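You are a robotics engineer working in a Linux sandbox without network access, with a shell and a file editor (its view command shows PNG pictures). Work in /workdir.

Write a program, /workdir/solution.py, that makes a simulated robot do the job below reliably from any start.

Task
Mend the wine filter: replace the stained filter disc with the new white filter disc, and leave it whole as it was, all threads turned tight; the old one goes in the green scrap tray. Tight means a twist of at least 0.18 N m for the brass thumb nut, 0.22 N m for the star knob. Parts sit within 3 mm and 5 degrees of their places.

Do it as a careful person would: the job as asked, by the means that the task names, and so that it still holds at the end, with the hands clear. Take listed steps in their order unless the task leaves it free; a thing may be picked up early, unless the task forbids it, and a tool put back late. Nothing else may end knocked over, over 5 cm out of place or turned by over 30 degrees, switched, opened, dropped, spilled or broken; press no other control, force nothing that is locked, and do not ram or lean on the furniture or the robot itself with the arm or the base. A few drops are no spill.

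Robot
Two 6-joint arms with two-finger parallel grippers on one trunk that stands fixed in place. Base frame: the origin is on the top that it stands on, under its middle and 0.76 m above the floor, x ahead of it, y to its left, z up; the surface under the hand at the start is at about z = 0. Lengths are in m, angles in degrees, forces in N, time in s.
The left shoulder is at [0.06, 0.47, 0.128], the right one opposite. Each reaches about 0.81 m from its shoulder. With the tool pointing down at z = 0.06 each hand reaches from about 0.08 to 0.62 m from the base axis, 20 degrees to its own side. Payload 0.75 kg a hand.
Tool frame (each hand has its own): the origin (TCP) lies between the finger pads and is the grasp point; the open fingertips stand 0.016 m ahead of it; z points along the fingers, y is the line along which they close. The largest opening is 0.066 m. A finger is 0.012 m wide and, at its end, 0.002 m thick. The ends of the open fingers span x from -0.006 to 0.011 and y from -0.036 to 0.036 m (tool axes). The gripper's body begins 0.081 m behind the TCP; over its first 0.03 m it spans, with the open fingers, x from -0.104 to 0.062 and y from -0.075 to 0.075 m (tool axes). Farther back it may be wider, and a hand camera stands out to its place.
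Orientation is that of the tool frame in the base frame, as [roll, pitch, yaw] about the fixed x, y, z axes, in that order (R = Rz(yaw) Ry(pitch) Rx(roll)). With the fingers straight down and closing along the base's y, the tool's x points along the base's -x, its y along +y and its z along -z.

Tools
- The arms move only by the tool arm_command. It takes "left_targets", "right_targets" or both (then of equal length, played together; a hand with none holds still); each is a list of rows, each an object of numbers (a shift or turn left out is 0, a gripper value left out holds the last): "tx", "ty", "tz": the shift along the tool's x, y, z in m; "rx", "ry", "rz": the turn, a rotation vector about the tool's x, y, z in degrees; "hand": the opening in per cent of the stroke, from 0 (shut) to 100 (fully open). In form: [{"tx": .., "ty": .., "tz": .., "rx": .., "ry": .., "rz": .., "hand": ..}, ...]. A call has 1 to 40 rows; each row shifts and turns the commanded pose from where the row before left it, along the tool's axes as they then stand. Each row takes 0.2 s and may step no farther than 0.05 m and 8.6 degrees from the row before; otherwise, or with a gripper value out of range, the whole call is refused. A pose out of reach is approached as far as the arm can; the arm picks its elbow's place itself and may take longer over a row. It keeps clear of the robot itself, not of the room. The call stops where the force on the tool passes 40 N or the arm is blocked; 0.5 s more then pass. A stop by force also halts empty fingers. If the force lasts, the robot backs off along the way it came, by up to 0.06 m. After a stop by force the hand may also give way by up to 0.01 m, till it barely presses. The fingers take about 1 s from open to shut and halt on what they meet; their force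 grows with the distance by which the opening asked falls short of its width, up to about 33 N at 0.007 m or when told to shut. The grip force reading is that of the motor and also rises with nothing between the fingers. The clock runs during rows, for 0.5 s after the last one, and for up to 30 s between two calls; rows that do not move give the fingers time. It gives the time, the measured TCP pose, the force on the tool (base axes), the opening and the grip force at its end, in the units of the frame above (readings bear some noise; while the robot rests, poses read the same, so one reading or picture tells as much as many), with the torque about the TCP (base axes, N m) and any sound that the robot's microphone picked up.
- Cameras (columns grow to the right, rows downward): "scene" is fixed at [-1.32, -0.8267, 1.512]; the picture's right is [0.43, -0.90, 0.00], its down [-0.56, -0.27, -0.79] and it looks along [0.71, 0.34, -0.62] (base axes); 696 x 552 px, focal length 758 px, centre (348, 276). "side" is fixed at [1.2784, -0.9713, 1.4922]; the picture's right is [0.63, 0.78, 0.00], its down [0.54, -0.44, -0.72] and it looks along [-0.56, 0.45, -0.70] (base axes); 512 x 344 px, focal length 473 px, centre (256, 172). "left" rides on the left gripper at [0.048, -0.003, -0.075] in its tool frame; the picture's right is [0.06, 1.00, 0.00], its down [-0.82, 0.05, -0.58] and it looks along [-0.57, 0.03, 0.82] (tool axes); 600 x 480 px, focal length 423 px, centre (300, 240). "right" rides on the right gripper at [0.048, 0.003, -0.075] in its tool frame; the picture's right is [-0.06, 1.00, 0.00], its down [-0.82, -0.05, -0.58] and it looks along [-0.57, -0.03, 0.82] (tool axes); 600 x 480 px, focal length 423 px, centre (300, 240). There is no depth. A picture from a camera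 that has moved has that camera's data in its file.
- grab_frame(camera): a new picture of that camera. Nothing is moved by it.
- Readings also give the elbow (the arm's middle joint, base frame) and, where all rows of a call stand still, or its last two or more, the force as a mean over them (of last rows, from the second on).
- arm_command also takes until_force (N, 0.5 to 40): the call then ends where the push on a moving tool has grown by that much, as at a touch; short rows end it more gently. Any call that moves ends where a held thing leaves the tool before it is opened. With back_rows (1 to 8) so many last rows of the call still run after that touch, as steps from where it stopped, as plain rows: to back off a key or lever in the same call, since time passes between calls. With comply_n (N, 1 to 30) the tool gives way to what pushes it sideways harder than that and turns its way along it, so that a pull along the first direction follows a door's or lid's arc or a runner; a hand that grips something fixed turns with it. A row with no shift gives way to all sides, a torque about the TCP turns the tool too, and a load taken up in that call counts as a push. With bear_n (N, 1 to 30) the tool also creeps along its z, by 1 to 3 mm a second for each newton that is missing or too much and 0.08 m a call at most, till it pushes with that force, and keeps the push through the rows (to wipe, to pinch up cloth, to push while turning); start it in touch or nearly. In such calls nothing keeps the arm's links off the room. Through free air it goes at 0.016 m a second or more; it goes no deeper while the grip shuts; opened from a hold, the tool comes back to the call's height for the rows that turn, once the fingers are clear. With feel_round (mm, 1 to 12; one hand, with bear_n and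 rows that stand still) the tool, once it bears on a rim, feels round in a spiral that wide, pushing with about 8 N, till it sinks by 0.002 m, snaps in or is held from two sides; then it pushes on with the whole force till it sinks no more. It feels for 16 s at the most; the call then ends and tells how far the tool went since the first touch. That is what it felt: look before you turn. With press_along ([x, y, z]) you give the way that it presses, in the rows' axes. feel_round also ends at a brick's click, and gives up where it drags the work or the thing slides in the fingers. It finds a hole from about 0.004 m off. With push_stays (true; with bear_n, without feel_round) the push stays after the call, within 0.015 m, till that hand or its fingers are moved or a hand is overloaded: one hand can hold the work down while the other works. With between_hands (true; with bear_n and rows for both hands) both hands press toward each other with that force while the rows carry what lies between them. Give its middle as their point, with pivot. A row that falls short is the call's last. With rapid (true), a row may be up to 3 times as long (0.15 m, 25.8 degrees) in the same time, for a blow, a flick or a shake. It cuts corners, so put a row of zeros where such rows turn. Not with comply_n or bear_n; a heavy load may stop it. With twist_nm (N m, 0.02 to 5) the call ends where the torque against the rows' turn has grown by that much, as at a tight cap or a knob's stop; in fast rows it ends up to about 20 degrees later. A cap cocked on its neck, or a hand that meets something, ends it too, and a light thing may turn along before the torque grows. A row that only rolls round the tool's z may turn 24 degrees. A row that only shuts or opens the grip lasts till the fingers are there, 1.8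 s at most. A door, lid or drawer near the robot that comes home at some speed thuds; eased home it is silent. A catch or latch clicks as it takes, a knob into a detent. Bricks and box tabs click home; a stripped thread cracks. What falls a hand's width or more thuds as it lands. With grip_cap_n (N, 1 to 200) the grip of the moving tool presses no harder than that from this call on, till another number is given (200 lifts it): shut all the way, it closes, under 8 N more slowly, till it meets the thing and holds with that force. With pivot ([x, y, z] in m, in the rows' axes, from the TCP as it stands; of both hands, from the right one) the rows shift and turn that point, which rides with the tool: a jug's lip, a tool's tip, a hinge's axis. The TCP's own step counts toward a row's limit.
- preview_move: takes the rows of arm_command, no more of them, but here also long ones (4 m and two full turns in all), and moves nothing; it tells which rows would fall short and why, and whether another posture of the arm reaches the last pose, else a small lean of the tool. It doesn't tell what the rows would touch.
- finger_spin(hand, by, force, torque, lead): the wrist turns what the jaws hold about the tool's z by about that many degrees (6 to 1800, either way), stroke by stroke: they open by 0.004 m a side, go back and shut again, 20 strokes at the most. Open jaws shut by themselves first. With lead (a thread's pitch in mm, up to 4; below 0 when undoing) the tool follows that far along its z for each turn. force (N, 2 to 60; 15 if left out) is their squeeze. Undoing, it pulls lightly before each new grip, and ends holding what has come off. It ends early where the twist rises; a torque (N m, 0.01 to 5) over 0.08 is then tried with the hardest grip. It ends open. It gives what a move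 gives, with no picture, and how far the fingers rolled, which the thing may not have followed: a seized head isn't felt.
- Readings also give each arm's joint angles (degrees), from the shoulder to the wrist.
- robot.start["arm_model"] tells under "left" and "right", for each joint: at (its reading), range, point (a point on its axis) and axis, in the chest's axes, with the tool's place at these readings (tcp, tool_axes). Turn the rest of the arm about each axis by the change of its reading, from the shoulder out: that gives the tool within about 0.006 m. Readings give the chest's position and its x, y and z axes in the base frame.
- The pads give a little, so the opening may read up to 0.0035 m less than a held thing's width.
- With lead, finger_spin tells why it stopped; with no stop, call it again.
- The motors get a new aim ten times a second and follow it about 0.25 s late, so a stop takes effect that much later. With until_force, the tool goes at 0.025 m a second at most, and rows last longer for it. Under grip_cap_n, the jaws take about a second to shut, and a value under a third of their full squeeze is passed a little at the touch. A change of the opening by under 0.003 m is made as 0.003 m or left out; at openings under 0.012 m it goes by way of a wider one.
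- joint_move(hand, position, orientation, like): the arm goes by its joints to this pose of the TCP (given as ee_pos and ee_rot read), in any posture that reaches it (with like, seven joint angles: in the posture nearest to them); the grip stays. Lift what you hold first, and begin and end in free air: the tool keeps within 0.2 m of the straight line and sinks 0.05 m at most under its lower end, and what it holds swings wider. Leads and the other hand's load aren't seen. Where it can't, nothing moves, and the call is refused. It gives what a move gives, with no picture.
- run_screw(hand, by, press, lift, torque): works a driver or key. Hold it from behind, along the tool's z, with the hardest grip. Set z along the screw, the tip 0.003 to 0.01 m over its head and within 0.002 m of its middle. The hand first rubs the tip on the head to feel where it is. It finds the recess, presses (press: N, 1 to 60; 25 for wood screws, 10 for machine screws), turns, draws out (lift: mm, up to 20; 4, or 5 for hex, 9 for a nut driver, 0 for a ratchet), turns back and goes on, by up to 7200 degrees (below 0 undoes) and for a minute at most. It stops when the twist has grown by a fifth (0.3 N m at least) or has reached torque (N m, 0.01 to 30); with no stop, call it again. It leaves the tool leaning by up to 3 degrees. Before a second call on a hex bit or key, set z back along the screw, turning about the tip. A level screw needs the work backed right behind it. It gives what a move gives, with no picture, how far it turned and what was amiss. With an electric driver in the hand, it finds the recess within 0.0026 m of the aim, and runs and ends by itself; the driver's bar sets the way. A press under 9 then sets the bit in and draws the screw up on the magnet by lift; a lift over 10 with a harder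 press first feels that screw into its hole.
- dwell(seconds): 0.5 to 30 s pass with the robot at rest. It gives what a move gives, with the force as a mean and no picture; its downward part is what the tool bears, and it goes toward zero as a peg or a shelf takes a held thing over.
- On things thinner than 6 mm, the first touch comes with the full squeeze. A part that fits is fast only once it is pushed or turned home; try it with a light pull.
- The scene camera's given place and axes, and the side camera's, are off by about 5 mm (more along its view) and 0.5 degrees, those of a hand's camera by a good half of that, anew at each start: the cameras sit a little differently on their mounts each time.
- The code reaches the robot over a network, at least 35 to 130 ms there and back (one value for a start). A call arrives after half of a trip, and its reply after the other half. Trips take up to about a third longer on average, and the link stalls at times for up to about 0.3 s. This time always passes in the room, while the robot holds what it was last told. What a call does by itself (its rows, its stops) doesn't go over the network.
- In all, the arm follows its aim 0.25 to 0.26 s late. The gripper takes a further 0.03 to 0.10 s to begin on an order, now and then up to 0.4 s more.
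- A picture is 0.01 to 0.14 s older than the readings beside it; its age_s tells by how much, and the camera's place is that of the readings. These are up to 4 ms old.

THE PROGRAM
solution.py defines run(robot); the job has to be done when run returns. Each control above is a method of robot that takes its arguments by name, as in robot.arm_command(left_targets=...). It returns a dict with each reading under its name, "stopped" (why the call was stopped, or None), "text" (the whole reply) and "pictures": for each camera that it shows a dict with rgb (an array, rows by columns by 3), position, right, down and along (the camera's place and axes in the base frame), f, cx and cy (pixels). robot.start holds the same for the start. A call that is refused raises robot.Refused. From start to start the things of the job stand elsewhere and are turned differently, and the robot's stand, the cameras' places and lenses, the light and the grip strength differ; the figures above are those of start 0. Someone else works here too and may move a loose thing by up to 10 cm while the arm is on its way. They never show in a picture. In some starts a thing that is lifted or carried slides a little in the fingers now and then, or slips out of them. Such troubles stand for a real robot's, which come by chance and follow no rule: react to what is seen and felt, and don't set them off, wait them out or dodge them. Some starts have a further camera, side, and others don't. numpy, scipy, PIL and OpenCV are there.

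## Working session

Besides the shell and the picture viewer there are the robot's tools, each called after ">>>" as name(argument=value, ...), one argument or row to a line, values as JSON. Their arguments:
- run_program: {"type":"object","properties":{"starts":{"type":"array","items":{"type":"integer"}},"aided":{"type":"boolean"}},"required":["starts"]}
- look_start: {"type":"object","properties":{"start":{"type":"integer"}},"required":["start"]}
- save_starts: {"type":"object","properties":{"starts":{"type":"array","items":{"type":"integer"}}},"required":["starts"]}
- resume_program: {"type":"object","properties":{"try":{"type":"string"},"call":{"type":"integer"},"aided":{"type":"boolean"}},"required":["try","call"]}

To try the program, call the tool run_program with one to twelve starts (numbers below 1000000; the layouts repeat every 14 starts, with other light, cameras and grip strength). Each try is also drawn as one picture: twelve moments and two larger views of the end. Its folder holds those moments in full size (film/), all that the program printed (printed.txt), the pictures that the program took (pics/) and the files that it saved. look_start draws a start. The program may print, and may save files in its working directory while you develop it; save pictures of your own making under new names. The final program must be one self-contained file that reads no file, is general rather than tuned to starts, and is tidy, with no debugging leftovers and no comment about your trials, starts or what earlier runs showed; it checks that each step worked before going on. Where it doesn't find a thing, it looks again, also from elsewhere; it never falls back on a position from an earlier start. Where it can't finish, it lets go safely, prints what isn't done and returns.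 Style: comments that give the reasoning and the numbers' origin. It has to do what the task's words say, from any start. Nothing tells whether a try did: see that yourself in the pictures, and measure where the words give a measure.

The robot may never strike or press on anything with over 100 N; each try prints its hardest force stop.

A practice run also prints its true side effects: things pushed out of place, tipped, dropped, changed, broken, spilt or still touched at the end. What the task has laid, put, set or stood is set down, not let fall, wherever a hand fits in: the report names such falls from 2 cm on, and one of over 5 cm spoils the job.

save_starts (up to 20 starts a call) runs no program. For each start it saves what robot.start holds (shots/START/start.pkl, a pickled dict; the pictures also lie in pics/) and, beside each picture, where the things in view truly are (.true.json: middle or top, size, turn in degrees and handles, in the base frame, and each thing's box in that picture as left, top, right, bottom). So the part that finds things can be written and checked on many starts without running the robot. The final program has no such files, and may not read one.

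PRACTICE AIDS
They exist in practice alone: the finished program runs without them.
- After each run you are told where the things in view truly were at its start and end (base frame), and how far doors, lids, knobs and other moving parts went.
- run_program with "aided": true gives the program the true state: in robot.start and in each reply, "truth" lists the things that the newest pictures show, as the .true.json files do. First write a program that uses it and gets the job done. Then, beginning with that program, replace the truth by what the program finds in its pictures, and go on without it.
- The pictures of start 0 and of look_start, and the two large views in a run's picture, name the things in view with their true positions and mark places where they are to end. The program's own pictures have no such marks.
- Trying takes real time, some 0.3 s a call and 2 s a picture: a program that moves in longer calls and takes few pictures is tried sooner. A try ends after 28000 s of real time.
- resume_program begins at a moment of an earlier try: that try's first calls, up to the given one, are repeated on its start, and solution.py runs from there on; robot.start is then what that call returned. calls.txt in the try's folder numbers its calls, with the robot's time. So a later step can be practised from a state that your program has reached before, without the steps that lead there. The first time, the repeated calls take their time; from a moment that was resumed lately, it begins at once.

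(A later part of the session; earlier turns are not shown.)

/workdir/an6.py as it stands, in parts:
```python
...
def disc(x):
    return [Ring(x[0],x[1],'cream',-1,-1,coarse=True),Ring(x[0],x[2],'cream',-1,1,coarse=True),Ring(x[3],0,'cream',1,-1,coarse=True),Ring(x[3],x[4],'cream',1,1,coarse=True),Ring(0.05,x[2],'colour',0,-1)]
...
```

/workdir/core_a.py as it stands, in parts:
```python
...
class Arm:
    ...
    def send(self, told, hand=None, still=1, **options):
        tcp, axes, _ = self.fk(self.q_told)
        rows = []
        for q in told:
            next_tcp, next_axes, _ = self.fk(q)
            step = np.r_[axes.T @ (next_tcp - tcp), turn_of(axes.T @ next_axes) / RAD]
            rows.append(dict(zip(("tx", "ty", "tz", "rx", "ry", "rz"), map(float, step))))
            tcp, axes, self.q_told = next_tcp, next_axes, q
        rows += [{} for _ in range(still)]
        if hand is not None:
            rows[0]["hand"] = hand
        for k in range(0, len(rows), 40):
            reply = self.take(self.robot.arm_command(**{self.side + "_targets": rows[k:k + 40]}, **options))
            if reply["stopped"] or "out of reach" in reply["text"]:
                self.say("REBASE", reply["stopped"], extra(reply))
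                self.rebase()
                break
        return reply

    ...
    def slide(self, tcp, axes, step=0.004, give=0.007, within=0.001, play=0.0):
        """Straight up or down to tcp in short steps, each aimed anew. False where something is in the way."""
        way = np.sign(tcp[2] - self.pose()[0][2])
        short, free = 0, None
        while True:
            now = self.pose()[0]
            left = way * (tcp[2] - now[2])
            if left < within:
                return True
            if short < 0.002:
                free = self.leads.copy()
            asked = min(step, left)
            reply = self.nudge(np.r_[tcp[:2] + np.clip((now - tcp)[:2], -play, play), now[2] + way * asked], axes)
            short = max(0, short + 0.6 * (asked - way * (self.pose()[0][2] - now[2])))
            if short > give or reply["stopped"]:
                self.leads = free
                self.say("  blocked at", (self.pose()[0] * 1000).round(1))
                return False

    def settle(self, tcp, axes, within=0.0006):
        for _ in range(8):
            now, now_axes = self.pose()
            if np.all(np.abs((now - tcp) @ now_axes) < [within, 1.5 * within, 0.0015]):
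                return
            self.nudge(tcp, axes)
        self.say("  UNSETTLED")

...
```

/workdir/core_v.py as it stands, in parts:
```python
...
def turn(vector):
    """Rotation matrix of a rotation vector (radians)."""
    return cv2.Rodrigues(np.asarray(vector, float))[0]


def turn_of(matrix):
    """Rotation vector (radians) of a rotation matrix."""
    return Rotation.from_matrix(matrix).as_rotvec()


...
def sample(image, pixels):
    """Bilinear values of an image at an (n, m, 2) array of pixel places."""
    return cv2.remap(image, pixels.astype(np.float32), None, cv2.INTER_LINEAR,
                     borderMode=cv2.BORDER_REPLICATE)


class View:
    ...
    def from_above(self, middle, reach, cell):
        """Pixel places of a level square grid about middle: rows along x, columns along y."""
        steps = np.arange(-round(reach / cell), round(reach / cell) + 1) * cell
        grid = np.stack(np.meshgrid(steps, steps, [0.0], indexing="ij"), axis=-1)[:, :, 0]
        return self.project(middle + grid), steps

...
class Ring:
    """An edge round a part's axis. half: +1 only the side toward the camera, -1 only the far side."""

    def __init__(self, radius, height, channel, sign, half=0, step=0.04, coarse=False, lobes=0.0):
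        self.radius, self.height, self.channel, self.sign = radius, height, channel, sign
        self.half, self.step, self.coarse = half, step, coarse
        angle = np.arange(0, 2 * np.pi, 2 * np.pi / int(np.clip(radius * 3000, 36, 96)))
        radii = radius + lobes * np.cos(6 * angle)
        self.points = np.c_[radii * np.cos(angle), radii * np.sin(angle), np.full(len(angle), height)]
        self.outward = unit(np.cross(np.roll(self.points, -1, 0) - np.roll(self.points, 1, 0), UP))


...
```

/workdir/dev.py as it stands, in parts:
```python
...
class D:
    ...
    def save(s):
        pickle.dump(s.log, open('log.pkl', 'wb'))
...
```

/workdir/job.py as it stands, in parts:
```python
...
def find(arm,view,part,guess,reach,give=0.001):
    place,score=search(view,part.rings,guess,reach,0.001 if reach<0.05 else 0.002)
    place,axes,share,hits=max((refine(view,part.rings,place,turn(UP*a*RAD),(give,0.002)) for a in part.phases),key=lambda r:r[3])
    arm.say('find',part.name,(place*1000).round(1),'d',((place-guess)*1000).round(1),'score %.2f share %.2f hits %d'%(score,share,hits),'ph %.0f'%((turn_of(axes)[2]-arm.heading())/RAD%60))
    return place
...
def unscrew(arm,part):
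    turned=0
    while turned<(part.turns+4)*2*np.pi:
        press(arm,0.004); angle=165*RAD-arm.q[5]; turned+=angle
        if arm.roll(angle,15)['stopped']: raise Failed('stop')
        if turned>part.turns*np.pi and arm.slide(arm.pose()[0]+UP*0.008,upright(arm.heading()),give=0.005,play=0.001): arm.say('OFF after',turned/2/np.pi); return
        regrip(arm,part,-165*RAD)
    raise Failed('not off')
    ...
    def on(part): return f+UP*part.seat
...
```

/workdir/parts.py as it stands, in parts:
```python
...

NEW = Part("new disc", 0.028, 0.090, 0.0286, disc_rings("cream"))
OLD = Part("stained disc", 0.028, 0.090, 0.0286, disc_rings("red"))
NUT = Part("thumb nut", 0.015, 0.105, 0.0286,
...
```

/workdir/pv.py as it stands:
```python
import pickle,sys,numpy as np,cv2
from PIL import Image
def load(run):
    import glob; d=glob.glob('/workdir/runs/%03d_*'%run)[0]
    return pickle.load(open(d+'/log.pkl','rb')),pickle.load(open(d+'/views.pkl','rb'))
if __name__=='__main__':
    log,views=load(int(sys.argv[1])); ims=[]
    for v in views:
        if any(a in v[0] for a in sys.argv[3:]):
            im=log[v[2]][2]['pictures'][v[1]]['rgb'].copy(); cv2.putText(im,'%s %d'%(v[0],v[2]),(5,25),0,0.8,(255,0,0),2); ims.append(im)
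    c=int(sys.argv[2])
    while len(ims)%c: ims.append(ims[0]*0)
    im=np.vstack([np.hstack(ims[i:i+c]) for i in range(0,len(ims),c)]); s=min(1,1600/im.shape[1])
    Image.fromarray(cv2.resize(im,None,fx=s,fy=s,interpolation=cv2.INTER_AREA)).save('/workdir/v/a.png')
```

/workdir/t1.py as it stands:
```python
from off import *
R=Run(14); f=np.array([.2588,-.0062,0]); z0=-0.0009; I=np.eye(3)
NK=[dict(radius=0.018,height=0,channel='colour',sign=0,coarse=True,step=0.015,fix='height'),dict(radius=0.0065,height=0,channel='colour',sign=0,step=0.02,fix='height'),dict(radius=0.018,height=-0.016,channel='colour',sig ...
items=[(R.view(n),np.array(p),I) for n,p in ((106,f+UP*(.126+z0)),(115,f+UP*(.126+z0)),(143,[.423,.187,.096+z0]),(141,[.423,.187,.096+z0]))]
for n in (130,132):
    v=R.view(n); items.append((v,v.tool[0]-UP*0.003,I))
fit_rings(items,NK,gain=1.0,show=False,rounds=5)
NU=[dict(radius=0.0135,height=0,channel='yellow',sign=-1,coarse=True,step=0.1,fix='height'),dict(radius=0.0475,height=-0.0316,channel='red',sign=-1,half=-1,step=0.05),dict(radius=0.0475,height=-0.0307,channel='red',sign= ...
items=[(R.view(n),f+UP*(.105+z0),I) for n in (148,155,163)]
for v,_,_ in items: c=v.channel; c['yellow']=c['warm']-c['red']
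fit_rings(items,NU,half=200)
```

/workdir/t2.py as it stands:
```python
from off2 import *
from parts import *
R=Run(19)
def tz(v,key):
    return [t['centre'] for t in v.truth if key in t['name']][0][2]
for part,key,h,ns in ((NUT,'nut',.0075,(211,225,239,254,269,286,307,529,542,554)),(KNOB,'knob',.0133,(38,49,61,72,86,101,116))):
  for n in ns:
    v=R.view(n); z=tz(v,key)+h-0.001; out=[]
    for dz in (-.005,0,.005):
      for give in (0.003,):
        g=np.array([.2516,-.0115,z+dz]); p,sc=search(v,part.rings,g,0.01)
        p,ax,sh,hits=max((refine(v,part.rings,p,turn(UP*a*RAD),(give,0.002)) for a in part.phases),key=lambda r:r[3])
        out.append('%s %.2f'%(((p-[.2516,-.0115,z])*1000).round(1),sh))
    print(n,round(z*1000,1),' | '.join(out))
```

View /workdir/v/a.png

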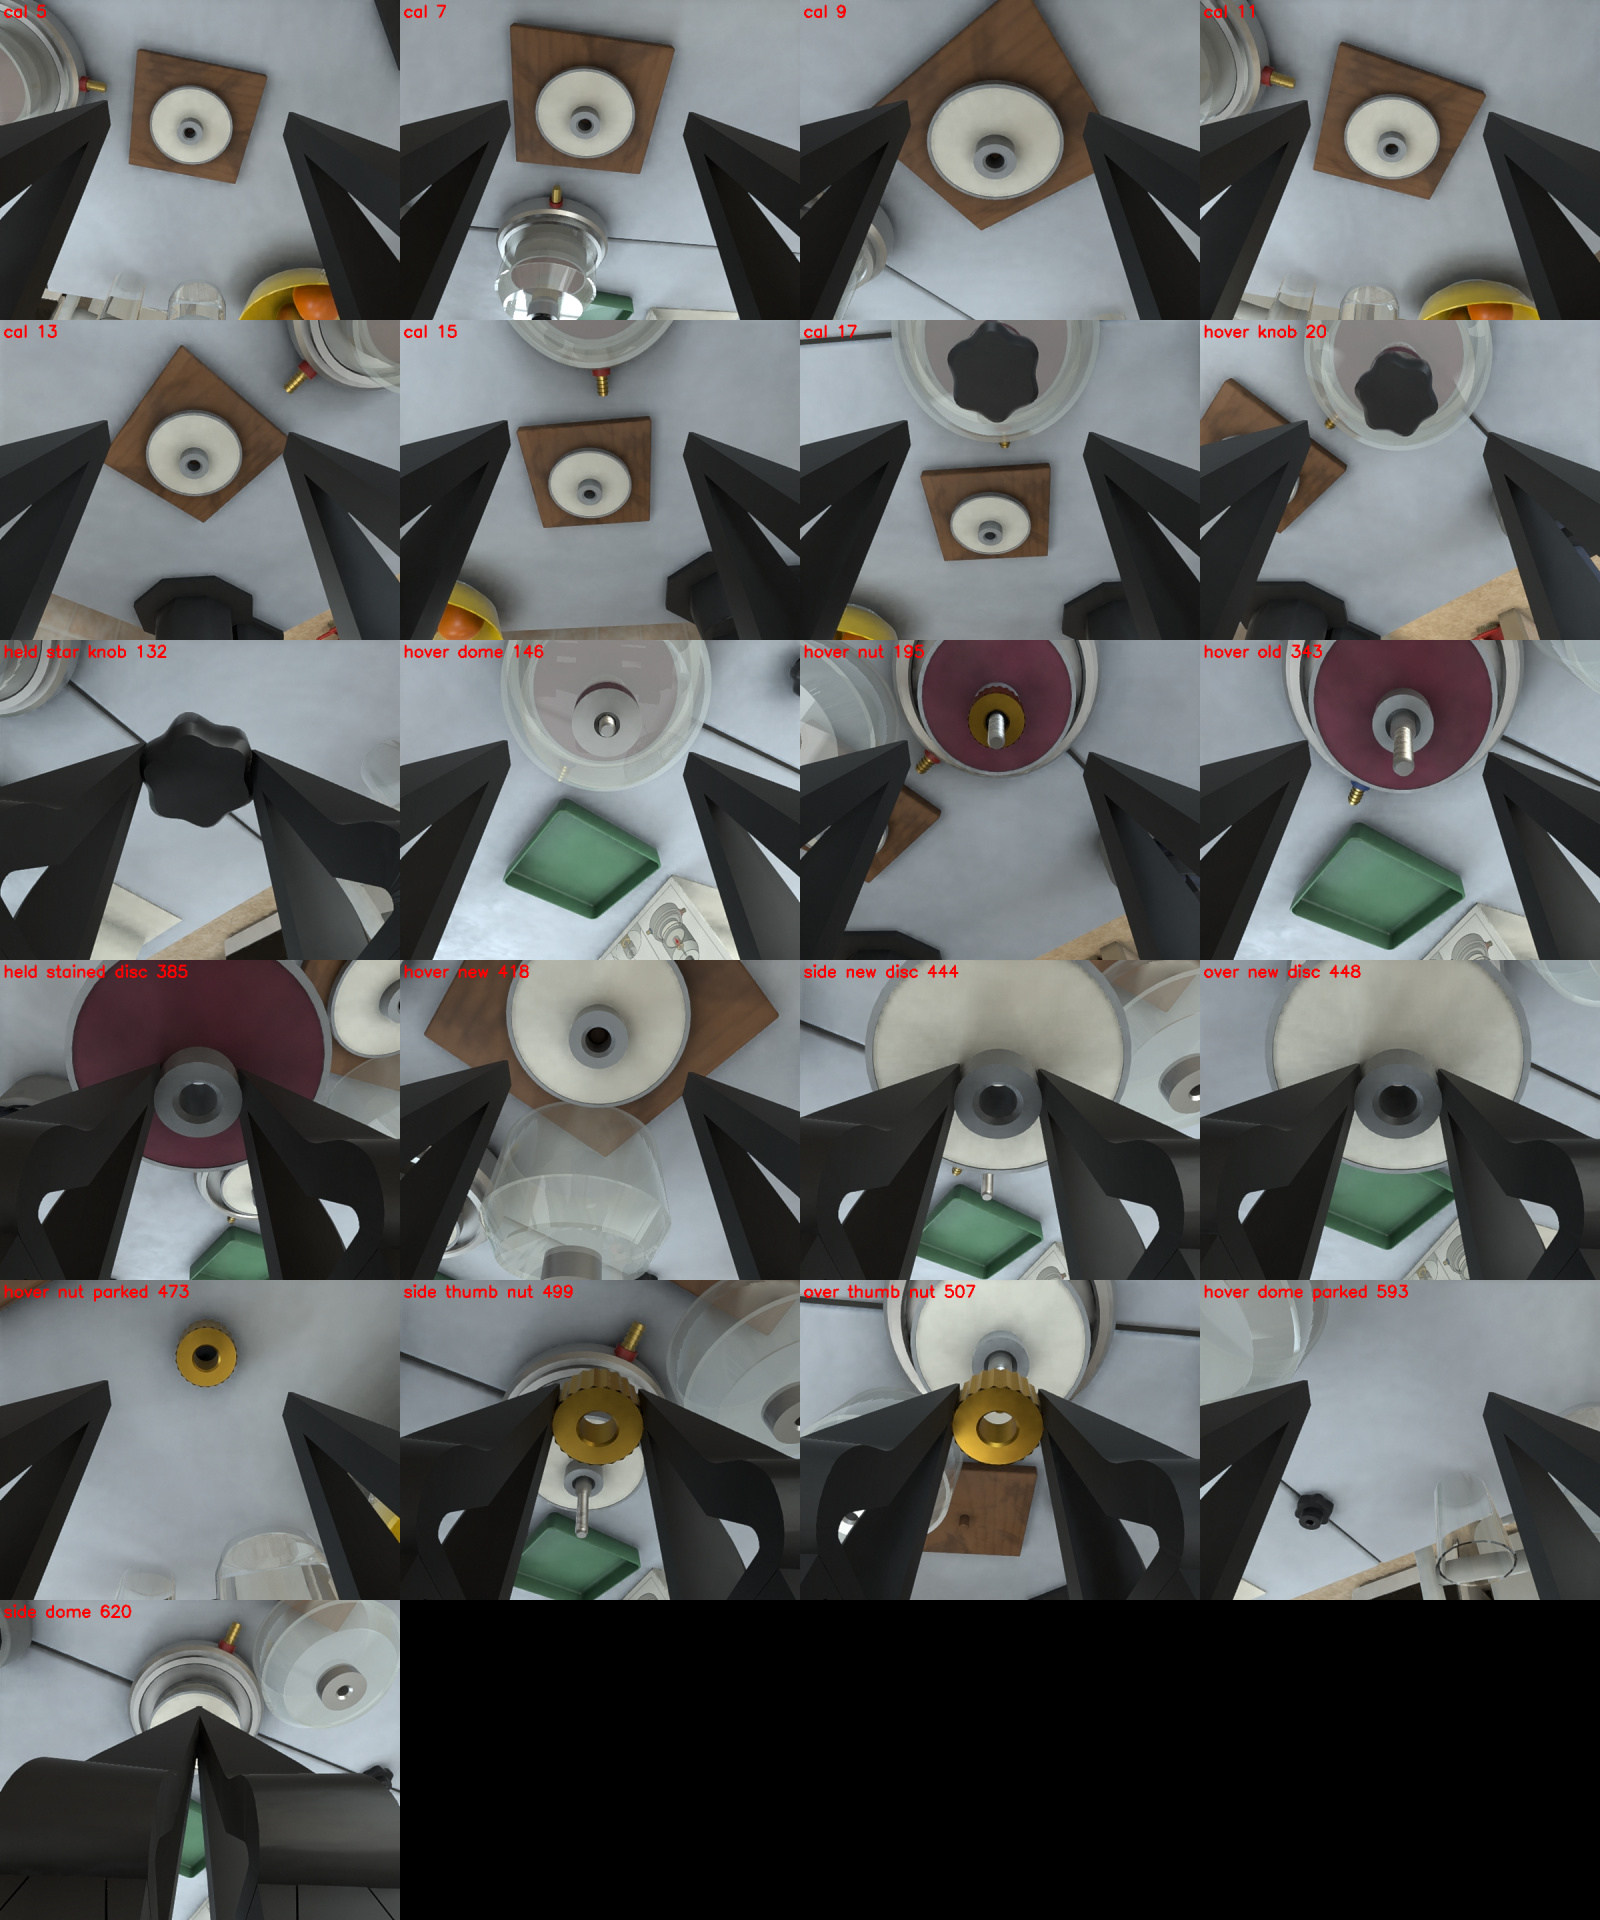

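```bash
cd /workdir && python3 - <<'E'
import pickle,json,glob,numpy as np
np.set_printoptions(suppress=True,precision=2,linewidth=200)
for s in range(14):
    st=pickle.load(open(f'shots/{s}/start.pkl','rb')); T={}
    for f in glob.glob(f'shots/{s}/pics/*.true.json'):
        j=json.load(open(f)); j=j if isinstance(j,list) else j.get('things',j)
        for t in j:
            if 'centre' in t: T[t['name']]=t
    g=lambda n:([t for k,t in T.items() if n in k]+[dict(centre=[9,9,9],yaw=0)])[0]
    f=np.array(g('filter base')['centre'])[:2]
    print(s,'L',np.array(st['left_ee_pos']),'R',np.array(st['right_ee_pos']),'F',f,'by%d'%g('disc board')['yaw'],'tray',np.array(g('scrap tray')['centre'][:2])-f,'leaf',np.array(g('leaflet')['centre'][:2])-f,g('leaflet')['yaw'],g('filter base')['yaw'],'side' in st['pictures'],np.array(st['pictures']['scene']['position']))
E
```

```text
0 L [0.29 0.2  0.3 ] R [ 0.3  -0.47  0.32] F [0.14 0.04] by-90 tray [ 0.08 -0.25] leaf [ 0.31 -0.42] -88.0 -90.0 True [-1.32 -0.83  1.51]
1 L [0.28 0.09 0.3 ] R [ 0.27 -0.11  0.3 ] F [ 0.24 -0.01] by-90 tray [ 0.07 -0.22] leaf [8.76 9.01] 0 -90.0 False [-0.09  0.    0.65]
2 L [0.28 0.08 0.3 ] R [ 0.26 -0.12  0.3 ] F [ 0.24 -0.01] by-90 tray [ 0.06 -0.22] leaf [8.76 9.01] 0 -90.0 True [-0.09  0.    0.65]
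3 L [0.28 0.07 0.3 ] R [ 0.3  -0.19  0.3 ] F [ 0.24 -0.01] by-90 tray [ 0.03 -0.27] leaf [ 0.31 -0.39] -90.0 -90.0 False [-0.09 -0.01  0.65]
4 L [0.26 0.13 0.3 ] R [ 0.26 -0.12  0.3 ] F [ 0.24 -0.01] by-90 tray [ 0.07 -0.24] leaf [8.76 9.01] 0 -90.0 True [-1.14 -0.93  1.51]
5 L [0.28 0.09 0.3 ] R [ 0.27 -0.1   0.3 ] F [ 0.24 -0.01] by-90 tray [ 0.05 -0.21] leaf [8.76 9.01] 0 -90.0 True [-0.86 -1.09  1.58]
6 L [0.29 0.2  0.3 ] R [ 0.28 -0.06  0.3 ] F [0.14 0.04] by-90 tray [ 0.08 -0.23] leaf [ 0.31 -0.42] -88.0 -90.0 False [-0.1   0.    0.64]
7 L [0.27 0.11 0.3 ] R [ 0.26 -0.12  0.3 ] F [ 0.24 -0.01] by-90 tray [ 0.06 -0.23] leaf [8.76 9.01] 0 -90.0 False [-0.09 -0.    0.65]
8 L [0.27 0.1  0.3 ] R [ 0.26 -0.13  0.3 ] F [ 0.24 -0.01] by-90 tray [ 0.06 -0.24] leaf [8.76 9.01] 0 -90.0 True [-0.96 -1.04  1.5 ]
9 L [0.28 0.21 0.3 ] R [ 0.3  -0.47  0.32] F [0.14 0.04] by-90 tray [ 0.07 -0.22] leaf [ 0.31 -0.43] -91.0 -90.0 False [-0.09  0.    0.65]
10 L [0.26 0.13 0.3 ] R [ 0.27 -0.09  0.3 ] F [0.24 0.04] by-90 tray [ 0.04 -0.24] leaf [8.76 8.96] 0 -90.0 False [-0.09  0.    0.65]
11 L [0.26 0.13 0.3 ] R [ 0.31 -0.18  0.3 ] F [ 0.24 -0.01] by-90 tray [ 0.05 -0.23] leaf [ 0.29 -0.39] -90.0 -90.0 False [-0.09  0.01  0.66]
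12 L [0.27 0.09 0.3 ] R [ 0.26 -0.13  0.3 ] F [ 0.2  -0.01] by-90 tray [ 0.05 -0.22] leaf [ 0.31 -0.4 ] -89.0 -90.0 False [-0.1  -0.    0.65]
13 L [0.26 0.13 0.3 ] R [ 0.26 -0.12  0.3 ] F [ 0.24 -0.01] by-90 tray [ 0.07 -0.24] leaf [8.76 9.01] 0 -90.0 False [-0.1  -0.    0.64]
```

```bash
cd /workdir && df -h . | tail -1; du -sh runs; ls runs/019_start1/pics | head -8; ls runs/019_start1/pics | wc -l; python3 - <<'E'
import pv,numpy as np
from PIL import Image
log,views=pv.load(19)
print(np.abs(np.array(Image.open('runs/019_start1/pics/005_left.png')).astype(int)-log[5][2]['pictures']['left']['rgb']).max())
print(log[521][2]['truth'])
print(log[520][2]['text']); print(log[520][1].keys(), [k for k in log[520][2]])
m=log[0][2]['arm_model']['left']; print(m)
E
```

```text
/dev/vda        252G  2.1G   80G   3% /
616M	runs
000_left.json
000_left.png
000_right.json
000_right.png
000_scene.json
000_scene.png
006_left.json
006_left.png
212Traceback (most recent call last):
  File "<stdin>", line 4, in <module>
    fp = builtins.open(filename, "rb")
FileNotFoundError: [Errno 2] No such file or directory: 'runs/019_start1/pics/005_left.png'
```

```bash
cd /workdir && python3 - <<'E'
import pv,numpy as np
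from PIL import Image
log,views=pv.load(19)
print(np.abs(np.array(Image.open('runs/019_start1/pics/006_left.png')).astype(int)-log[5][2]['pictures']['left']['rgb']).max())
print(log[521][2]['truth'])
print(log[520][2]['text']); print(log[520][1].keys(), [k for k in log[520][2]])
m=log[0][2]['arm_model']['left']; print(m)
E
```

```text
0
[{'name': 'white filter disc', 'centre': [0.245, -0.006, 0.048], 'size': [0.1, 0.1, 0.028], 'yaw': -90.0, 'tilt': 0, 'foot_top_z': [0.034, 0.062]}, {'name': 'white filter disc', 'centre': [0.245, -0.005, 0.076], 'size': [0.1, 0.1, 0.028], 'yaw': -108.0, 'tilt': 0, 'foot_top_z': [0.062, 0.09]}, {'name': 'filter dome', 'centre': [0.337, 0.112, 0.056], 'size': [0.126, 0.126, 0.096], 'yaw': -86.0, 'tilt': 8, 'foot_top_z': [-0.003, 0.114]}, {'name': 'brass thumb nut', 'centre': [0.245, -0.006, 0.106], 'size': [0.03, 0.03, 0.015], 'yaw': 87.0, 'tilt': 0, 'foot_top_z': [0.099, 0.114]}, {'name': 'star knob', 'centre': [0.531, -0.001, 0.014], 'size': [0.041, 0.041, 0.027], 'yaw': -116.0, 'tilt': 180, 'foot_top_z': [0.0, 0.027]}, {'name': 'stained filter disc', 'centre': [0.121, 0.166, 0.014], 'size': [0.1, 0.1, 0.028], 'yaw': -99.0, 'tilt': 0, 'foot_top_z': [0.0, 0.028]}, {'name': 'green scrap tray', 'top': [0.314, -0.229, 0.004], 'size': [0.14, 0.14], 'yaw': -102.0}, {'name': 'wine filter base', 'centre': [0.245, -0.006, 0.067], 'size': [0.215, 0.16, 0.134], 'yaw': -90.0, 'tilt': 0, 'foot_top_z': [0.0, 0.134]}, {'name': 'disc board', 'centre': [0.269, 0.21, 0.015], 'size': [0.15, 0.15, 0.03], 'yaw': -90.0, 'tilt': 0, 'foot_top_z': [0.0, 0.03]}, {'name': 'scrap tray', 'centre': [0.314, -0.229, 0.014], 'size': [0.15, 0.15, 0.028], 'yaw': -102.0, 'tilt': 0, 'foot_top_z': [0.0, 0.028]}, {'name': 'glass', 'centre': [0.603, 0.15, 0.045], 'size': [0.068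, 0.065, 0.09], 'yaw': -170.0, 'tilt': 0, 'foot_top_z': [0.0, 0.09]}, {'name': 'wine filter leaflet', 'centre': [0.54, -0.415, 0.133], 'size': [0.42, 0.193, 0.265], 'yaw': -89.0, 'tilt': 0, 'foot_top_z': [0.0, 0.265]}]
t: 649.8
left_ee_pos: [0.2496, -0.0144, 0.1128]
left_ee_rot: [-174.0, -2.5, -56.3]
left_force: [-2.9, 5.9, 5.6]
left_ft_torque: [-0.15, 0.18, 0.14]
left_grip_width: 0.0286
left_finger_force: 33.3
left_joint angles: [71.1, 34.2, 0.0, 61.8, -6.5, 83.1, -164.3]
left_elbow: [0.131, 0.2639, 0.3429]
right_ee_pos: [0.1931, -0.3541, 0.3027]
right_ee_rot: [179.5, 0.3, 180.0]
right_force: [0.2, 0.5, -0.3]
right_ft_torque: [-0.01, 0.0, 0.02]
right_grip_width: 0.0659
right_finger_force: 0.0
right_joint angles: [40.9, -32.7, 0.0, 105.2, 0.2, 106.9, 40.8]
right_elbow: [-0.0251, -0.5428, 0.4131]
left joints allow a turn about the tool's z of: [10.0, -340.0]
chest position: [0.0001, -0.0, 0.128]
chest axes: [[1.0, 0.0, 0.0001], [0.0, 1.0, 0.0], [-0.0001, 0.0, 1.0]]
head pan, tilt: [3.1, 59.8]
dict_keys(['left_targets', 'twist_nm']) ['stopped', 'text', 't', 'left_ee_pos', 'left_ee_rot', 'left_force', 'left_ft_torque', 'left_grip_width', 'left_finger_force', 'left_joint angles', 'left_elbow', 'right_ee_pos', 'right_ee_rot', 'right_force', 'right_ft_torque', 'right_grip_width', 'right_finger_force', 'right_joint angles', 'right_elbow', "left joints allow a turn about the tool's z of", 'chest position', 'chest axes', 'head pan, tilt', 'truth', 'pictures']
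{'at': [60.46, 21.5, 0.0, 45.83, 0.09, 113.95, 60.13], 'range': [[-175.0, 175.0], [-104.0, 70.0], [0.0, 0.0], [2.0, 178.0], [-175.0, 175.0], [-105.0, 126.0], [-175.0, 175.0]], 'point': [[0.06, 0.47, -0.048], [0.06, 0.47, 0.0], [0.06, 0.47, 0.0], [0.1415, 0.3262, 0.2573], [0.2325, 0.1656, 0.3344], [0.278, 0.0853, 0.373], [0.2767, 0.0873, 0.2683]], 'axis': [[0.0, 0.0, -1.0], [0.87, 0.493, 0.0], [0.0, 0.0, 0.0], [0.87, 0.493, 0.0], [-0.4549, 0.8028, -0.3854], [0.8703, 0.4925, -0.0014], [0.0122, -0.0187, 0.9998]], 'slides': [False, False, False, False, False, False, False], 'tcp': [0.2756, 0.0891, 0.1733], 'tool_axes': [[-0.9999, 0.0055, 0.0115], [0.0057, 0.9998, 0.0186], [-0.0114, 0.0187, -0.9998]]}
```

```bash
cd /workdir && mkdir -p old src && mv an*.py ex*.py fit0.py fit1.py t1.py t2.py dev.py job.py core_a.py core_v.py parts.py old/ && cat > src/a_vision.py <<'E'
from collections import namedtuple

import cv2
import numpy as np
from scipy.optimize import least_squares
from scipy.spatial.transform import Rotation
from hook import Proxy, say, saw, mm  #D

UP = np.array([0.0, 0.0, 1.0])
LEVEL = np.array([1.0, 1.0, 0.0])
RAD = np.pi / 180


def turn(vector):
    """Rotation matrix of a rotation vector (radians)."""
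    return cv2.Rodrigues(np.asarray(vector, float))[0]


def turn_of(matrix):
    """Rotation vector (radians) of a rotation matrix."""
    return Rotation.from_matrix(matrix).as_rotvec()


def unit(vector):
    return vector / np.linalg.norm(vector, axis=-1, keepdims=True)


def toward(angle):
    return np.array([np.cos(angle), np.sin(angle), 0.0])


def apart(a, b):
    """Level distance between places."""
    return np.linalg.norm((a - b)[..., :2], axis=-1)


def at_height(place, z):
    return np.r_[place[:2], z]


def sample(image, pixels):
    """Bilinear values of an image at an (n, m, 2) array of pixel places."""
    return cv2.remap(image, pixels.astype(np.float32), None, cv2.INTER_LINEAR, borderMode=cv2.BORDER_REPLICATE)


def table_colour(rgb):
    """The grey of the table top: the bluer half of what isn't dark."""
    pixels = rgb[::4, ::4].reshape(-1, 3).astype(float) + 1
    pixels = pixels[pixels.mean(axis=1) > 80]
    cool = pixels[:, 2] / pixels[:, 0]
    return np.median(pixels[cool > np.median(cool)], axis=0)


class View:
    """A picture with the place and axes (right, down, along) of its camera."""

    def __init__(self, picture, grey, axes, place, hidden=None):
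        self.f, self.centre = picture["f"], np.array([picture["cx"] - 0.5, picture["cy"] - 0.5])
        self.axes, self.place = axes, place
        self.raw = picture["rgb"]  #D
        rgb = cv2.GaussianBlur(picture["rgb"].astype(np.float32), (0, 0), 0.7) / grey.astype(np.float32)
        red, green, blue = cv2.split(np.log(cv2.GaussianBlur(rgb, (0, 0), 0.8) + 0.08))
        self.channel = {
            "colour": rgb,
            "light": rgb.mean(axis=2),
            "cream": (rgb[..., 0] + rgb[..., 1]) / 2 - 0.75 * rgb[..., 2],
            "red": red - green,
            "yellow": green - blue,
            "green": green - np.maximum(red, blue),
        }
        self.free = np.ones(rgb.shape[:2], np.float32)
        if hidden is not None:
            self.free[hidden] = 0
        self.free[:3] = self.free[-3:] = self.free[:, :3] = self.free[:, -3:] = 0

    def project(self, points):
        local = (points - self.place) @ self.axes
        return self.centre + self.f * local[..., :2] / np.maximum(local[..., 2:], 1e-3)

    def on_level(self, pixels, z):
        """Where the rays of these pixels meet the level z."""
        rays = np.c_[(pixels - self.centre) / self.f, np.ones(len(pixels))] @ self.axes.T
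        return self.place + rays * ((z - self.place[2]) / np.minimum(rays[:, 2:], -1e-3))

    def from_above(self, middle, reach, cell):
        """Pixel places of a level square grid about middle: rows along x, columns along y."""
        steps = np.arange(-round(reach / cell), round(reach / cell) + 1) * cell
        grid = np.stack(np.meshgrid(steps, steps, [0.0], indexing="ij"), axis=-1)[:, :, 0]
        return self.project(middle + grid), steps

    def edges(self, pixels, normals, channel, sign, width):
        """The strongest edge within width pixels along each normal: its offset, its step, and whether it's in sight."""
        along = np.arange(-width - 1.5, width + 1.6, 0.5)
        places = pixels[:, None] + along[None, :, None] * normals[:, None]
        profile = sample(self.channel[channel], places)
        step = profile[:, 4:] - profile[:, :-4]
        if sign:
            step = sign * step
        else:
            step = np.sqrt((np.atleast_3d(step) ** 2).mean(axis=2))
        along = along[2:-2]
        free = sample(self.free, places)[:, 2:-2] > 0.99
        best = np.argmax((step * free * (1 - 0.4 * (along / width) ** 2))[:, 1:-1], axis=1) + 1
        rows = np.arange(len(best))
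        before, peak, after = (step[rows, best + k] for k in (-1, 0, 1))
        offset = along[best] + 0.25 * np.clip((before - after) / np.minimum(before - 2 * peak + after, -1e-6), -2, 2)
        return offset, peak * free[rows, best], free[:, len(along) // 2]


class Ring:
    """An edge round a part's axis. half: +1 only the side toward the camera, -1 only the far side."""

    def __init__(self, radius, height, channel, sign, half=0, step=0.04, coarse=True, lobes=0.0):
        self.radius, self.height, self.channel, self.sign = radius, height, channel, sign
        self.half, self.step, self.coarse = half, step, coarse
        angle = np.linspace(0, 2 * np.pi, int(np.clip(radius * 3000, 36, 96)), endpoint=False)
        radii = radius + lobes * np.cos(6 * angle)
        self.points = np.c_[radii * np.cos(angle), radii * np.sin(angle), np.full(len(angle), height)]
        self.outward = unit(np.cross(np.roll(self.points, -1, 0) - np.roll(self.points, 1, 0), UP))


def disc_rings(channel):
    return [Ring(0.0472, -0.0166, channel, -1, -1), Ring(0.0475, -0.0157, channel, -1, 1),
            Ring(0.0151, 0, channel, 1, -1), Ring(0.015, -0.0133, channel, 1, 1),
            Ring(0.05, -0.0157, "colour", 0, -1, coarse=False), Ring(0.015, 0, "colour", 0, 1, coarse=False)]


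class Part:
    def __init__(self, name, radius, height, width, seat, rings, phases=(0,), pitch=0.0, thread=0.0, tight=0.0):
        self.name, self.radius, self.height, self.width, self.seat = name, radius, height, width, seat
        self.rings, self.phases, self.pitch, self.thread, self.tight = rings, phases, pitch, thread, tight


NEW = Part("new disc", 0.05, 0.028, 0.0286, 0.090, disc_rings("cream"))
OLD = Part("stained disc", 0.05, 0.028, 0.0286, 0.090, disc_rings("red"))
NUT = Part("thumb nut", 0.016, 0.015, 0.0286, 0.105,
           [Ring(0.0154, 0, "yellow", -1, -1, step=0.1), Ring(0.0153, 0, "colour", 0, 1),
            Ring(0.0154, -0.0148, "yellow", -1, 1, step=0.1, coarse=False)],
           pitch=0.00175, thread=0.0105, tight=0.18)
DOME = Part("dome", 0.063, 0.096, 0.0351, 0.126,
            [Ring(0.018, 0, "colour", 0, step=0.02), Ring(0.0067, 0, "colour", 0, step=0.02),
             Ring(0.018, -0.0125, "colour", 0, 1, step=0.02, coarse=False)])
KNOB = Part("star knob", 0.022, 0.027, 0.039, 0.153,
            [Ring(0.0202, -0.0038, "light", 1, -1, step=0.08, lobes=0.0018),
             Ring(0.0199, -0.0135, "light", 1, 1, step=0.05, lobes=0.0019)],
            phases=(0, 15, 30, 45), pitch=0.00125, thread=0.0075, tight=0.22)

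Fit = namedtuple("Fit", "top axis share")


def search(view, rings, middle, reach, blur=1.5):
    """The likeliest places of an upright part's top on the level of middle."""
    cell, total = 0.001 if reach < 0.04 else 0.002, 0
    for ring in (ring for ring in rings if ring.coarse):
        pad = int(ring.radius / cell) + 3
        pixels, steps = view.from_above(middle + UP * ring.height, (round(reach / cell) + pad) * cell, cell)
        plane = np.atleast_3d(cv2.GaussianBlur(sample(view.channel[ring.channel], pixels), (0, 0), blur))
        free = cv2.erode(sample(view.free, pixels), np.ones((5, 5)))
        slope = np.array(np.gradient(plane, axis=(0, 1))) * blur * 2.5
        size = np.sqrt((slope ** 2).sum(axis=0).mean(axis=2))
        slope *= (free / np.maximum(size, 2 * ring.step))[..., None]
        out = toward_all(np.linspace(0, 2 * np.pi, 240, endpoint=False))
        if ring.half:
            out = out[ring.half * out @ (view.place - middle)[:2] > 0]
        if ring.sign:
            fields, weights = slope, ring.sign * out
        else:
            fields = [slope[0] ** 2 - slope[1] ** 2, 2 * slope[0] * slope[1]]
            weights = np.c_[out[:, 0] ** 2 - out[:, 1] ** 2, 2 * out[:, 0] * out[:, 1]]
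        for field, weight in zip(fields, weights.T):
            kernel = np.zeros((2 * pad + 1, 2 * pad + 1), np.float32)
            np.add.at(kernel, tuple(np.round(pad + out * ring.radius / cell).astype(int).T), weight / len(out))
            total = total + cv2.matchTemplate(field.mean(axis=2).astype(np.float32), kernel, cv2.TM_CCORR)
    peaks = np.argwhere((total == cv2.dilate(total, np.ones((11, 11)))) & (total > max(0.5 * total.max(), 0.1)))
    peaks = sorted(peaks, key=lambda peak: -total[tuple(peak)])[:4]
    return [middle + np.r_[steps[peak + pad], 0] for peak in peaks]


def toward_all(angles):
    return np.c_[np.cos(angles), np.sin(angles)]


def refine(view, rings, top, axes, give, lean, widths=(8, 5, 3, 2, 2)):
    """Fit the rings to the edges near them. The part may lie give (m) off in height and lean (rad) off its axis."""
    first_top, first_axes = top, axes
    prior = 1 / np.array([0.02, 0.02, give, lean, lean, 0.3]) ** 2
    for width in widths:
        found, facing, visible = [], 0, 0
        for ring in (ring for ring in rings if ring.coarse or width <= 3):
            points, outward = top + ring.points @ axes.T, ring.outward @ axes.T
            pixels = view.project(points)
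            tangent = view.project(points + 1e-4 * np.cross(axes[:, 2], outward)) - pixels
            normals = unit(np.c_[tangent[:, 1], -tangent[:, 0]])
            normals *= np.sign(((view.project(points + 1e-4 * outward) - pixels) * normals).sum(1))[:, None]
            offset, step, free = view.edges(pixels, normals, ring.channel, ring.sign, width)
            faces = ring.half * ((view.place - points) * outward).sum(1) >= 0
            use = faces & free & (step > ring.step)
            facing, visible = facing + faces.sum(), visible + (faces & free).sum()
            found.append((ring.points[use], (pixels + offset[:, None] * normals)[use], normals[use]))
        points, pixels, normals = (np.concatenate(column) for column in zip(*found))
        if len(points) < 12:
            return Fit(top, axes[:, 2], 0.0)

        def misses(x):
            return ((view.project(top + x[:3] + points @ (turn(x[3:]) @ axes).T) - pixels) * normals).sum(1)

        for _ in range(4):
            miss = misses(np.zeros(6))
            slope = np.array([(misses(1e-5 * e) - miss) / 1e-5 for e in np.eye(6)]).T
            weight = 0.25 / (1 + (miss / max(0.5, width / 4)) ** 2)
            drift = np.r_[0, 0, top[2] - first_top[2], np.cross(first_axes[:, 2], axes[:, 2])[:2], 0]
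            x = -np.linalg.solve(slope.T @ (slope * weight[:, None]) + np.diag(prior),
                                 slope.T @ (weight * miss) + prior * drift)
            top, axes = top + x[:3], turn(x[3:]) @ axes
    return Fit(top, axes[:, 2], (np.abs(misses(np.zeros(6))) < 1.0).sum() / max(visible, facing / 2))


def find(view, part, guess, reach, give=0.003, lean=0.002):
    """The part's fit within reach of guess, or None."""
    best = Fit(guess, UP, 0.0)
    for rise in (0, -1.7 * give, 1.7 * give):
        for top in search(view, part.rings, guess + UP * rise, reach):
            for phase in part.phases:
                fit = refine(view, part.rings, top, turn(UP * phase * RAD), give, lean,
                             (14, 10, 6, 3, 2, 2) if lean > 0.01 else (8, 5, 3, 2, 2))
                best = max(best, fit, key=lambda fit: fit.share)
        if best.share > 0.7:
            break
    say("  find", part.name, mm(best.top), "d", mm(best.top - guess), "share %.2f" % best.share, (best.axis[:2] / RAD).round(1))  #D
    return best if best.share > 0.5 else None


def find_tray(view, z):
    """The middle of the green tray on a table at height z, or None unless it is seen whole."""
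    green = cv2.morphologyEx(((view.channel["green"] > 0.12) * view.free).astype(np.uint8), cv2.MORPH_CLOSE, np.ones((5, 5)))
    for outline in sorted(cv2.findContours(green, cv2.RETR_EXTERNAL, cv2.CHAIN_APPROX_NONE)[0], key=len)[::-1][:3]:
        middle, sides, _ = cv2.minAreaRect(view.on_level(outline[:, 0], z + 0.014)[:, :2].astype(np.float32))
        say("  tray", mm(np.array(middle)), mm(np.array(sides)))  #D
        if 0.14 < min(sides) and max(sides) < 0.21:
            return np.r_[middle, z + 0.004]
    return None
E
cat > src/b_arm.py <<'E'


class Failed(Exception):
    """A step can't be done."""


class Slipped(Failed):
    """The held part has left the fingers."""


def finger_edges(opening):
    """Three straight edges of each finger's outline in the tool frame, each with the side that the finger is on."""
    along = np.linspace(0, 1, 20)[:, None]
    for side in (-1, 1):
        y = side * opening / 2
        yield np.array([0.0070, y, 0.016]) + along * [-0.007, 0, 0], side
        yield np.array([-0.0014, y, 0.016]) + (0.003 + 0.037 * along) * [-0.355, side * 0.10, -1], side
        yield np.array([0.0084, y + side * 0.0021, 0.016]) + (0.003 + 0.02 * along) * [0.20, side * 0.435, -1], -side


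def orthogonal(matrix):
    u, _, v = np.linalg.svd(matrix)
    return u @ v


class Arm:
    WRIST, REACH = 0.2, 0.6

    def __init__(self, robot, side):
        self.robot, self.side = robot, side
        start = robot.start
        model, chest, picture = start["arm_model"][side], np.array(start["chest position"]), start["pictures"][side]
        self.live = [j for j, axis in enumerate(model["axis"]) if any(axis)]
        self.joint_axes = unit(np.array(model["axis"])[self.live])
        self.joint_points = np.array(model["point"])[self.live] + chest
        self.q_model = np.array(model["at"])[self.live] * RAD
        self.limits = np.array(model["range"])[self.live] * RAD
        self.model_axes, self.model_tcp = orthogonal(np.array(model["tool_axes"]).T), np.array(model["tcp"]) + chest
        self.shoulder = self.joint_points[1]
        self.inward = -np.sign(self.shoulder[1])
        self.errors = np.zeros(14)
        self.leads = np.array([[0.3, -0.3, 0.0, 0.2, 0.3, 0.3], [-0.3, -1.8, -1.1, -0.2, -0.3, -0.3]]) * RAD
        self.load = None
        self.read(start)
        self.q_told = self.q
        tcp, axes, _ = self.fk(self.q)
        self.camera_axes = orthogonal(axes.T @ np.array([picture["right"], picture["down"], picture["along"]]).T)
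        self.camera_place = axes.T @ (picture["position"] - tcp)
        self.grey = table_colour(picture["rgb"])
        self.mark_fingers(picture)

    def fk(self, q):
        """TCP, tool axes and Jacobian of the arm model at joint angles q."""
        axes, shift, ways, points = np.eye(3), np.zeros(3), [], []
        for way, point, angle in zip(self.joint_axes, self.joint_points, q - self.q_model):
            ways.append(axes @ way)
            points.append(axes @ point + shift)
            step = turn(way * angle)
            axes, shift = axes @ step, shift + axes @ (point - step @ point)
        tcp = axes @ self.model_tcp + shift
        return tcp, axes @ self.model_axes, np.r_[np.cross(ways, tcp - np.array(points)).T, np.array(ways).T]

    def ik(self, tcp, axes, q):
        for _ in range(40):
            now, now_axes, jacobian = self.fk(q)
            miss = np.r_[tcp - now, turn_of(axes @ now_axes.T)]
            if np.abs(miss).max() < 2e-5:
                return q
            step = np.linalg.solve(jacobian.T @ jacobian + 1e-6 * np.eye(6), jacobian.T @ miss)
            q = q + step * min(1, 0.3 / np.abs(step).max())
        return None

    def read(self, reply):
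        q = np.array(reply[self.side + "_joint angles"])[self.live] * RAD
        axes = Rotation.from_euler("xyz", reply[self.side + "_ee_rot"], degrees=True).as_matrix()
        fine = self.ik(np.array(reply[self.side + "_ee_pos"]), axes, q)
        self.q = q if fine is None else fine
        self.opening = reply[self.side + "_grip_width"]
        self.twist = reply[self.side + "_ft_torque"][2]

    def pose(self, q=None, errors=None):
        """Where the TCP and the tool axes truly are."""
        q, errors = self.q if q is None else q, self.errors if errors is None else errors
        tcp, axes, _ = self.fk(q + errors[:6])
        return tcp + errors[6:9], axes

    @property
    def tcp(self):
        return self.pose()[0]

    @property
    def axes(self):
        return self.pose()[1]

    def joints_for(self, tcp, axes, near):
        q = self.ik(tcp - self.errors[6:9], axes, near + self.errors[:6])
        if q is None or np.any(np.abs(q - self.errors[:6] - self.limits.mean(axis=1)) > np.ptp(self.limits, axis=1) / 2 - 2 * RAD):
            raise Failed("a pose is out of the %s arm's reach" % self.side)
        return q - self.errors[:6]

    def bearing(self, place):
        return np.arctan2(*(place - self.shoulder)[1::-1])

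    def down(self, place, spin=0.0, lean=0.0):
        """Tool axes at place, fingers down; spin 0 has the camera looking away from the shoulder."""
        return turn(UP * self.bearing(place)) @ turn([0, -lean, 0]) @ turn(UP * spin) @ np.diag([-1.0, 1.0, -1.0])

    def spin(self, place, axes):
        closing = turn(-UP * self.bearing(place)) @ axes[:, 1]
        return np.arctan2(-closing[0], closing[1])

    def in_reach(self, tcp, axes):
        """tcp, drawn toward the shoulder as far as the arm's length asks."""
        wrist = tcp - self.errors[6:9] - self.WRIST * axes[:, 2] - self.shoulder
        beyond = np.hypot(*wrist[:2]) - np.sqrt(self.REACH ** 2 - wrist[2] ** 2)
        return tcp - unit(wrist * LEVEL) * max(beyond, 0)

    # The camera and the calibration

    def mount(self, errors):
        return self.camera_place + errors[9:12], turn([errors[12], errors[13], 0]) @ self.camera_axes

    def camera(self, q=None, errors=None):
        tcp, axes = self.pose(q, errors)
        place, own_axes = self.mount(self.errors if errors is None else errors)
        return tcp + axes @ place, axes @ own_axes

    def mark_fingers(self, picture):
        """Find where the camera sits on the hand from the outline of the open fingers."""
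        view = View(picture, np.full(3, 120.0), None, None)
        view.channel["light"] = np.minimum(view.channel["colour"].max(axis=2), 1)
        for width in (30, 20, 10, 4, 2):
            view.place, view.axes = self.mount(self.errors)
            marks = []
            for points, sign in finger_edges(self.opening):
                pixels = view.project(points)
                tangent = unit(pixels[-1] - pixels[0])
                normals = np.tile([-tangent[1], tangent[0]], (len(points), 1))
                offset, step, _ = view.edges(pixels, normals, "light", sign, width)
                use = step > 0.1
                marks.append((points[use], (pixels + offset[:, None] * normals)[use], normals[use]))
            self.own_view, self.finger_marks = view, [np.concatenate(column) for column in zip(*marks)]
            self.errors[9:12] = least_squares(lambda x: self.finger_misses(np.r_[np.zeros(9), x, 0, 0]), self.errors[9:12],
                                              loss="cauchy", f_scale=max(0.5, width / 5), x_scale=1e-3).x
        say("marks", self.side, (np.abs(self.finger_misses(self.errors)) < 1.5).sum(), mm(self.errors[9:12]))  #D

    def own_pixels(self, points, errors):
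        self.own_view.place, self.own_view.axes = self.mount(errors)
        return self.own_view.project(points)

    def finger_misses(self, errors):
        points, pixels, normals = self.finger_marks
        return ((self.own_pixels(points, errors) - pixels) * normals).sum(1)

    def look(self):
        picture = self.robot.grab_frame(camera=self.side)["pictures"][self.side]
        saw(self)  #D
        return self.view_of(picture)

    def view_of(self, picture):
        fingers = np.zeros(picture["rgb"].shape[:2], np.uint8)
        outline = np.array([[-0.0014, 0, 0.016], [0.0084, 0, 0.016], [0.0084, 0.0021, 0.016], [0.0204, 0.0282, -0.044],
                            [0.0204, 0.03, -0.058], [-0.027, 0.03, -0.058], [-0.027, 0.0072, -0.056]])
        for side in (-1, 1):
            pixels = self.own_pixels((outline + [0, self.opening / 2, 0]) * [1, side, 1], self.errors)
            cv2.fillPoly(fingers, [np.round(pixels).astype(np.int32)], 1)
        place, axes = self.camera()
        return View(picture, self.grey, axes, place, cv2.dilate(fingers, np.ones((9, 9))) > 0)

    def calibrate(self, sightings):
        """Fit the errors to sightings (joint angles, top and axis in the camera's axes) of one level disc."""
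        spread = np.r_[np.array([3, 2, 2, 5, 3, 5]) * RAD, [0.01] * 3, [0.004] * 3, [0.3 * RAD] * 2]

        def misses(x):
            errors, top, out = x[:14], x[14:], []
            for q, seen, axis in sightings:
                place, axes = self.camera(q, errors)
                off = seen - (top - place) @ axes
                out += [(off - 0.6 * (off @ unit(seen)) * unit(seen)) / 0.0004, (axes @ axis)[:2] / (0.25 * RAD),
                        (self.pose(q, errors)[0] - self.fk(q)[0]) / (0.008 * len(sightings) ** 0.5)]
            return np.concatenate(out + [errors / spread, self.finger_misses(errors) / 3])

        place, axes = self.camera(sightings[-1][0])
        scale = np.r_[spread, [0.01] * 3]
        rough = least_squares(misses, np.r_[self.errors, place + axes @ sightings[-1][1]], x_scale=scale, max_nfev=8)
        fit = least_squares(misses, rough.x, loss="soft_l1", x_scale=scale, max_nfev=6)
        self.errors = fit.x[:14]
        return fit.x[14:], 0.0004 * np.abs(fit.fun[:8 * len(sightings)].reshape(-1, 8)[:, :3]).max()

    # Moving

    def send(self, told, hand=None, still=1, **options):
        """Command these joint angles row by row. False if the robot stopped the call."""
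        tcp, axes, _ = self.fk(self.q_told)
        rows = []
        for q in told:
            next_tcp, next_axes, _ = self.fk(q)
            step = np.r_[axes.T @ (next_tcp - tcp), turn_of(axes.T @ next_axes) / RAD]
            rows.append(dict(zip(("tx", "ty", "tz", "rx", "ry", "rz"), map(float, step))))
            tcp, axes, self.q_told = next_tcp, next_axes, q
        rows += [{} for _ in range(still)]
        if hand is not None:
            rows[0]["hand"] = hand
        for k in range(0, len(rows), 40):
            reply = self.robot.arm_command(**{self.side + "_targets": rows[k:k + 40]}, **options)
            self.read(reply)
            if reply["stopped"] or "out of reach" in reply["text"]:
                self.q_told = self.q
                break
        if self.load and ("left the tool" in reply["text"] or self.opening < self.load.width - 0.008):
            part, self.load = self.load, None
            raise Slipped("the %s slipped from the fingers" % part.name)
        return not reply["stopped"]

    def wake(self):
        """A move by joints to where the arm is: from here on the commanded angles are known."""
        self.q_told = self.q + self.leads.mean(axis=0)
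        tcp, axes, _ = self.fk(self.q_told)
        like = np.zeros(7)
        like[self.live] = self.q / RAD
        self.read(self.robot.joint_move(hand=self.side, position=tcp.tolist(), like=like.tolist(),
                                        orientation=Rotation.from_matrix(axes).as_euler("xyz", degrees=True).tolist()))

    def follow(self, path, gain=0.6):
        """Run through wanted joint angles, each told with the lead that friction and weight need."""
        last, lead, way, told = self.q, self.q_told - self.q, np.zeros(6, int), []
        for q in path:
            moves = np.abs(q - last) > 0.02 * RAD
            way = np.where(moves, np.sign(q - last), way).astype(int)
            lead = np.where(moves, np.where(way > 0, *self.leads), lead)
            last = np.where(moves, q, last)
            told.append(last + lead)
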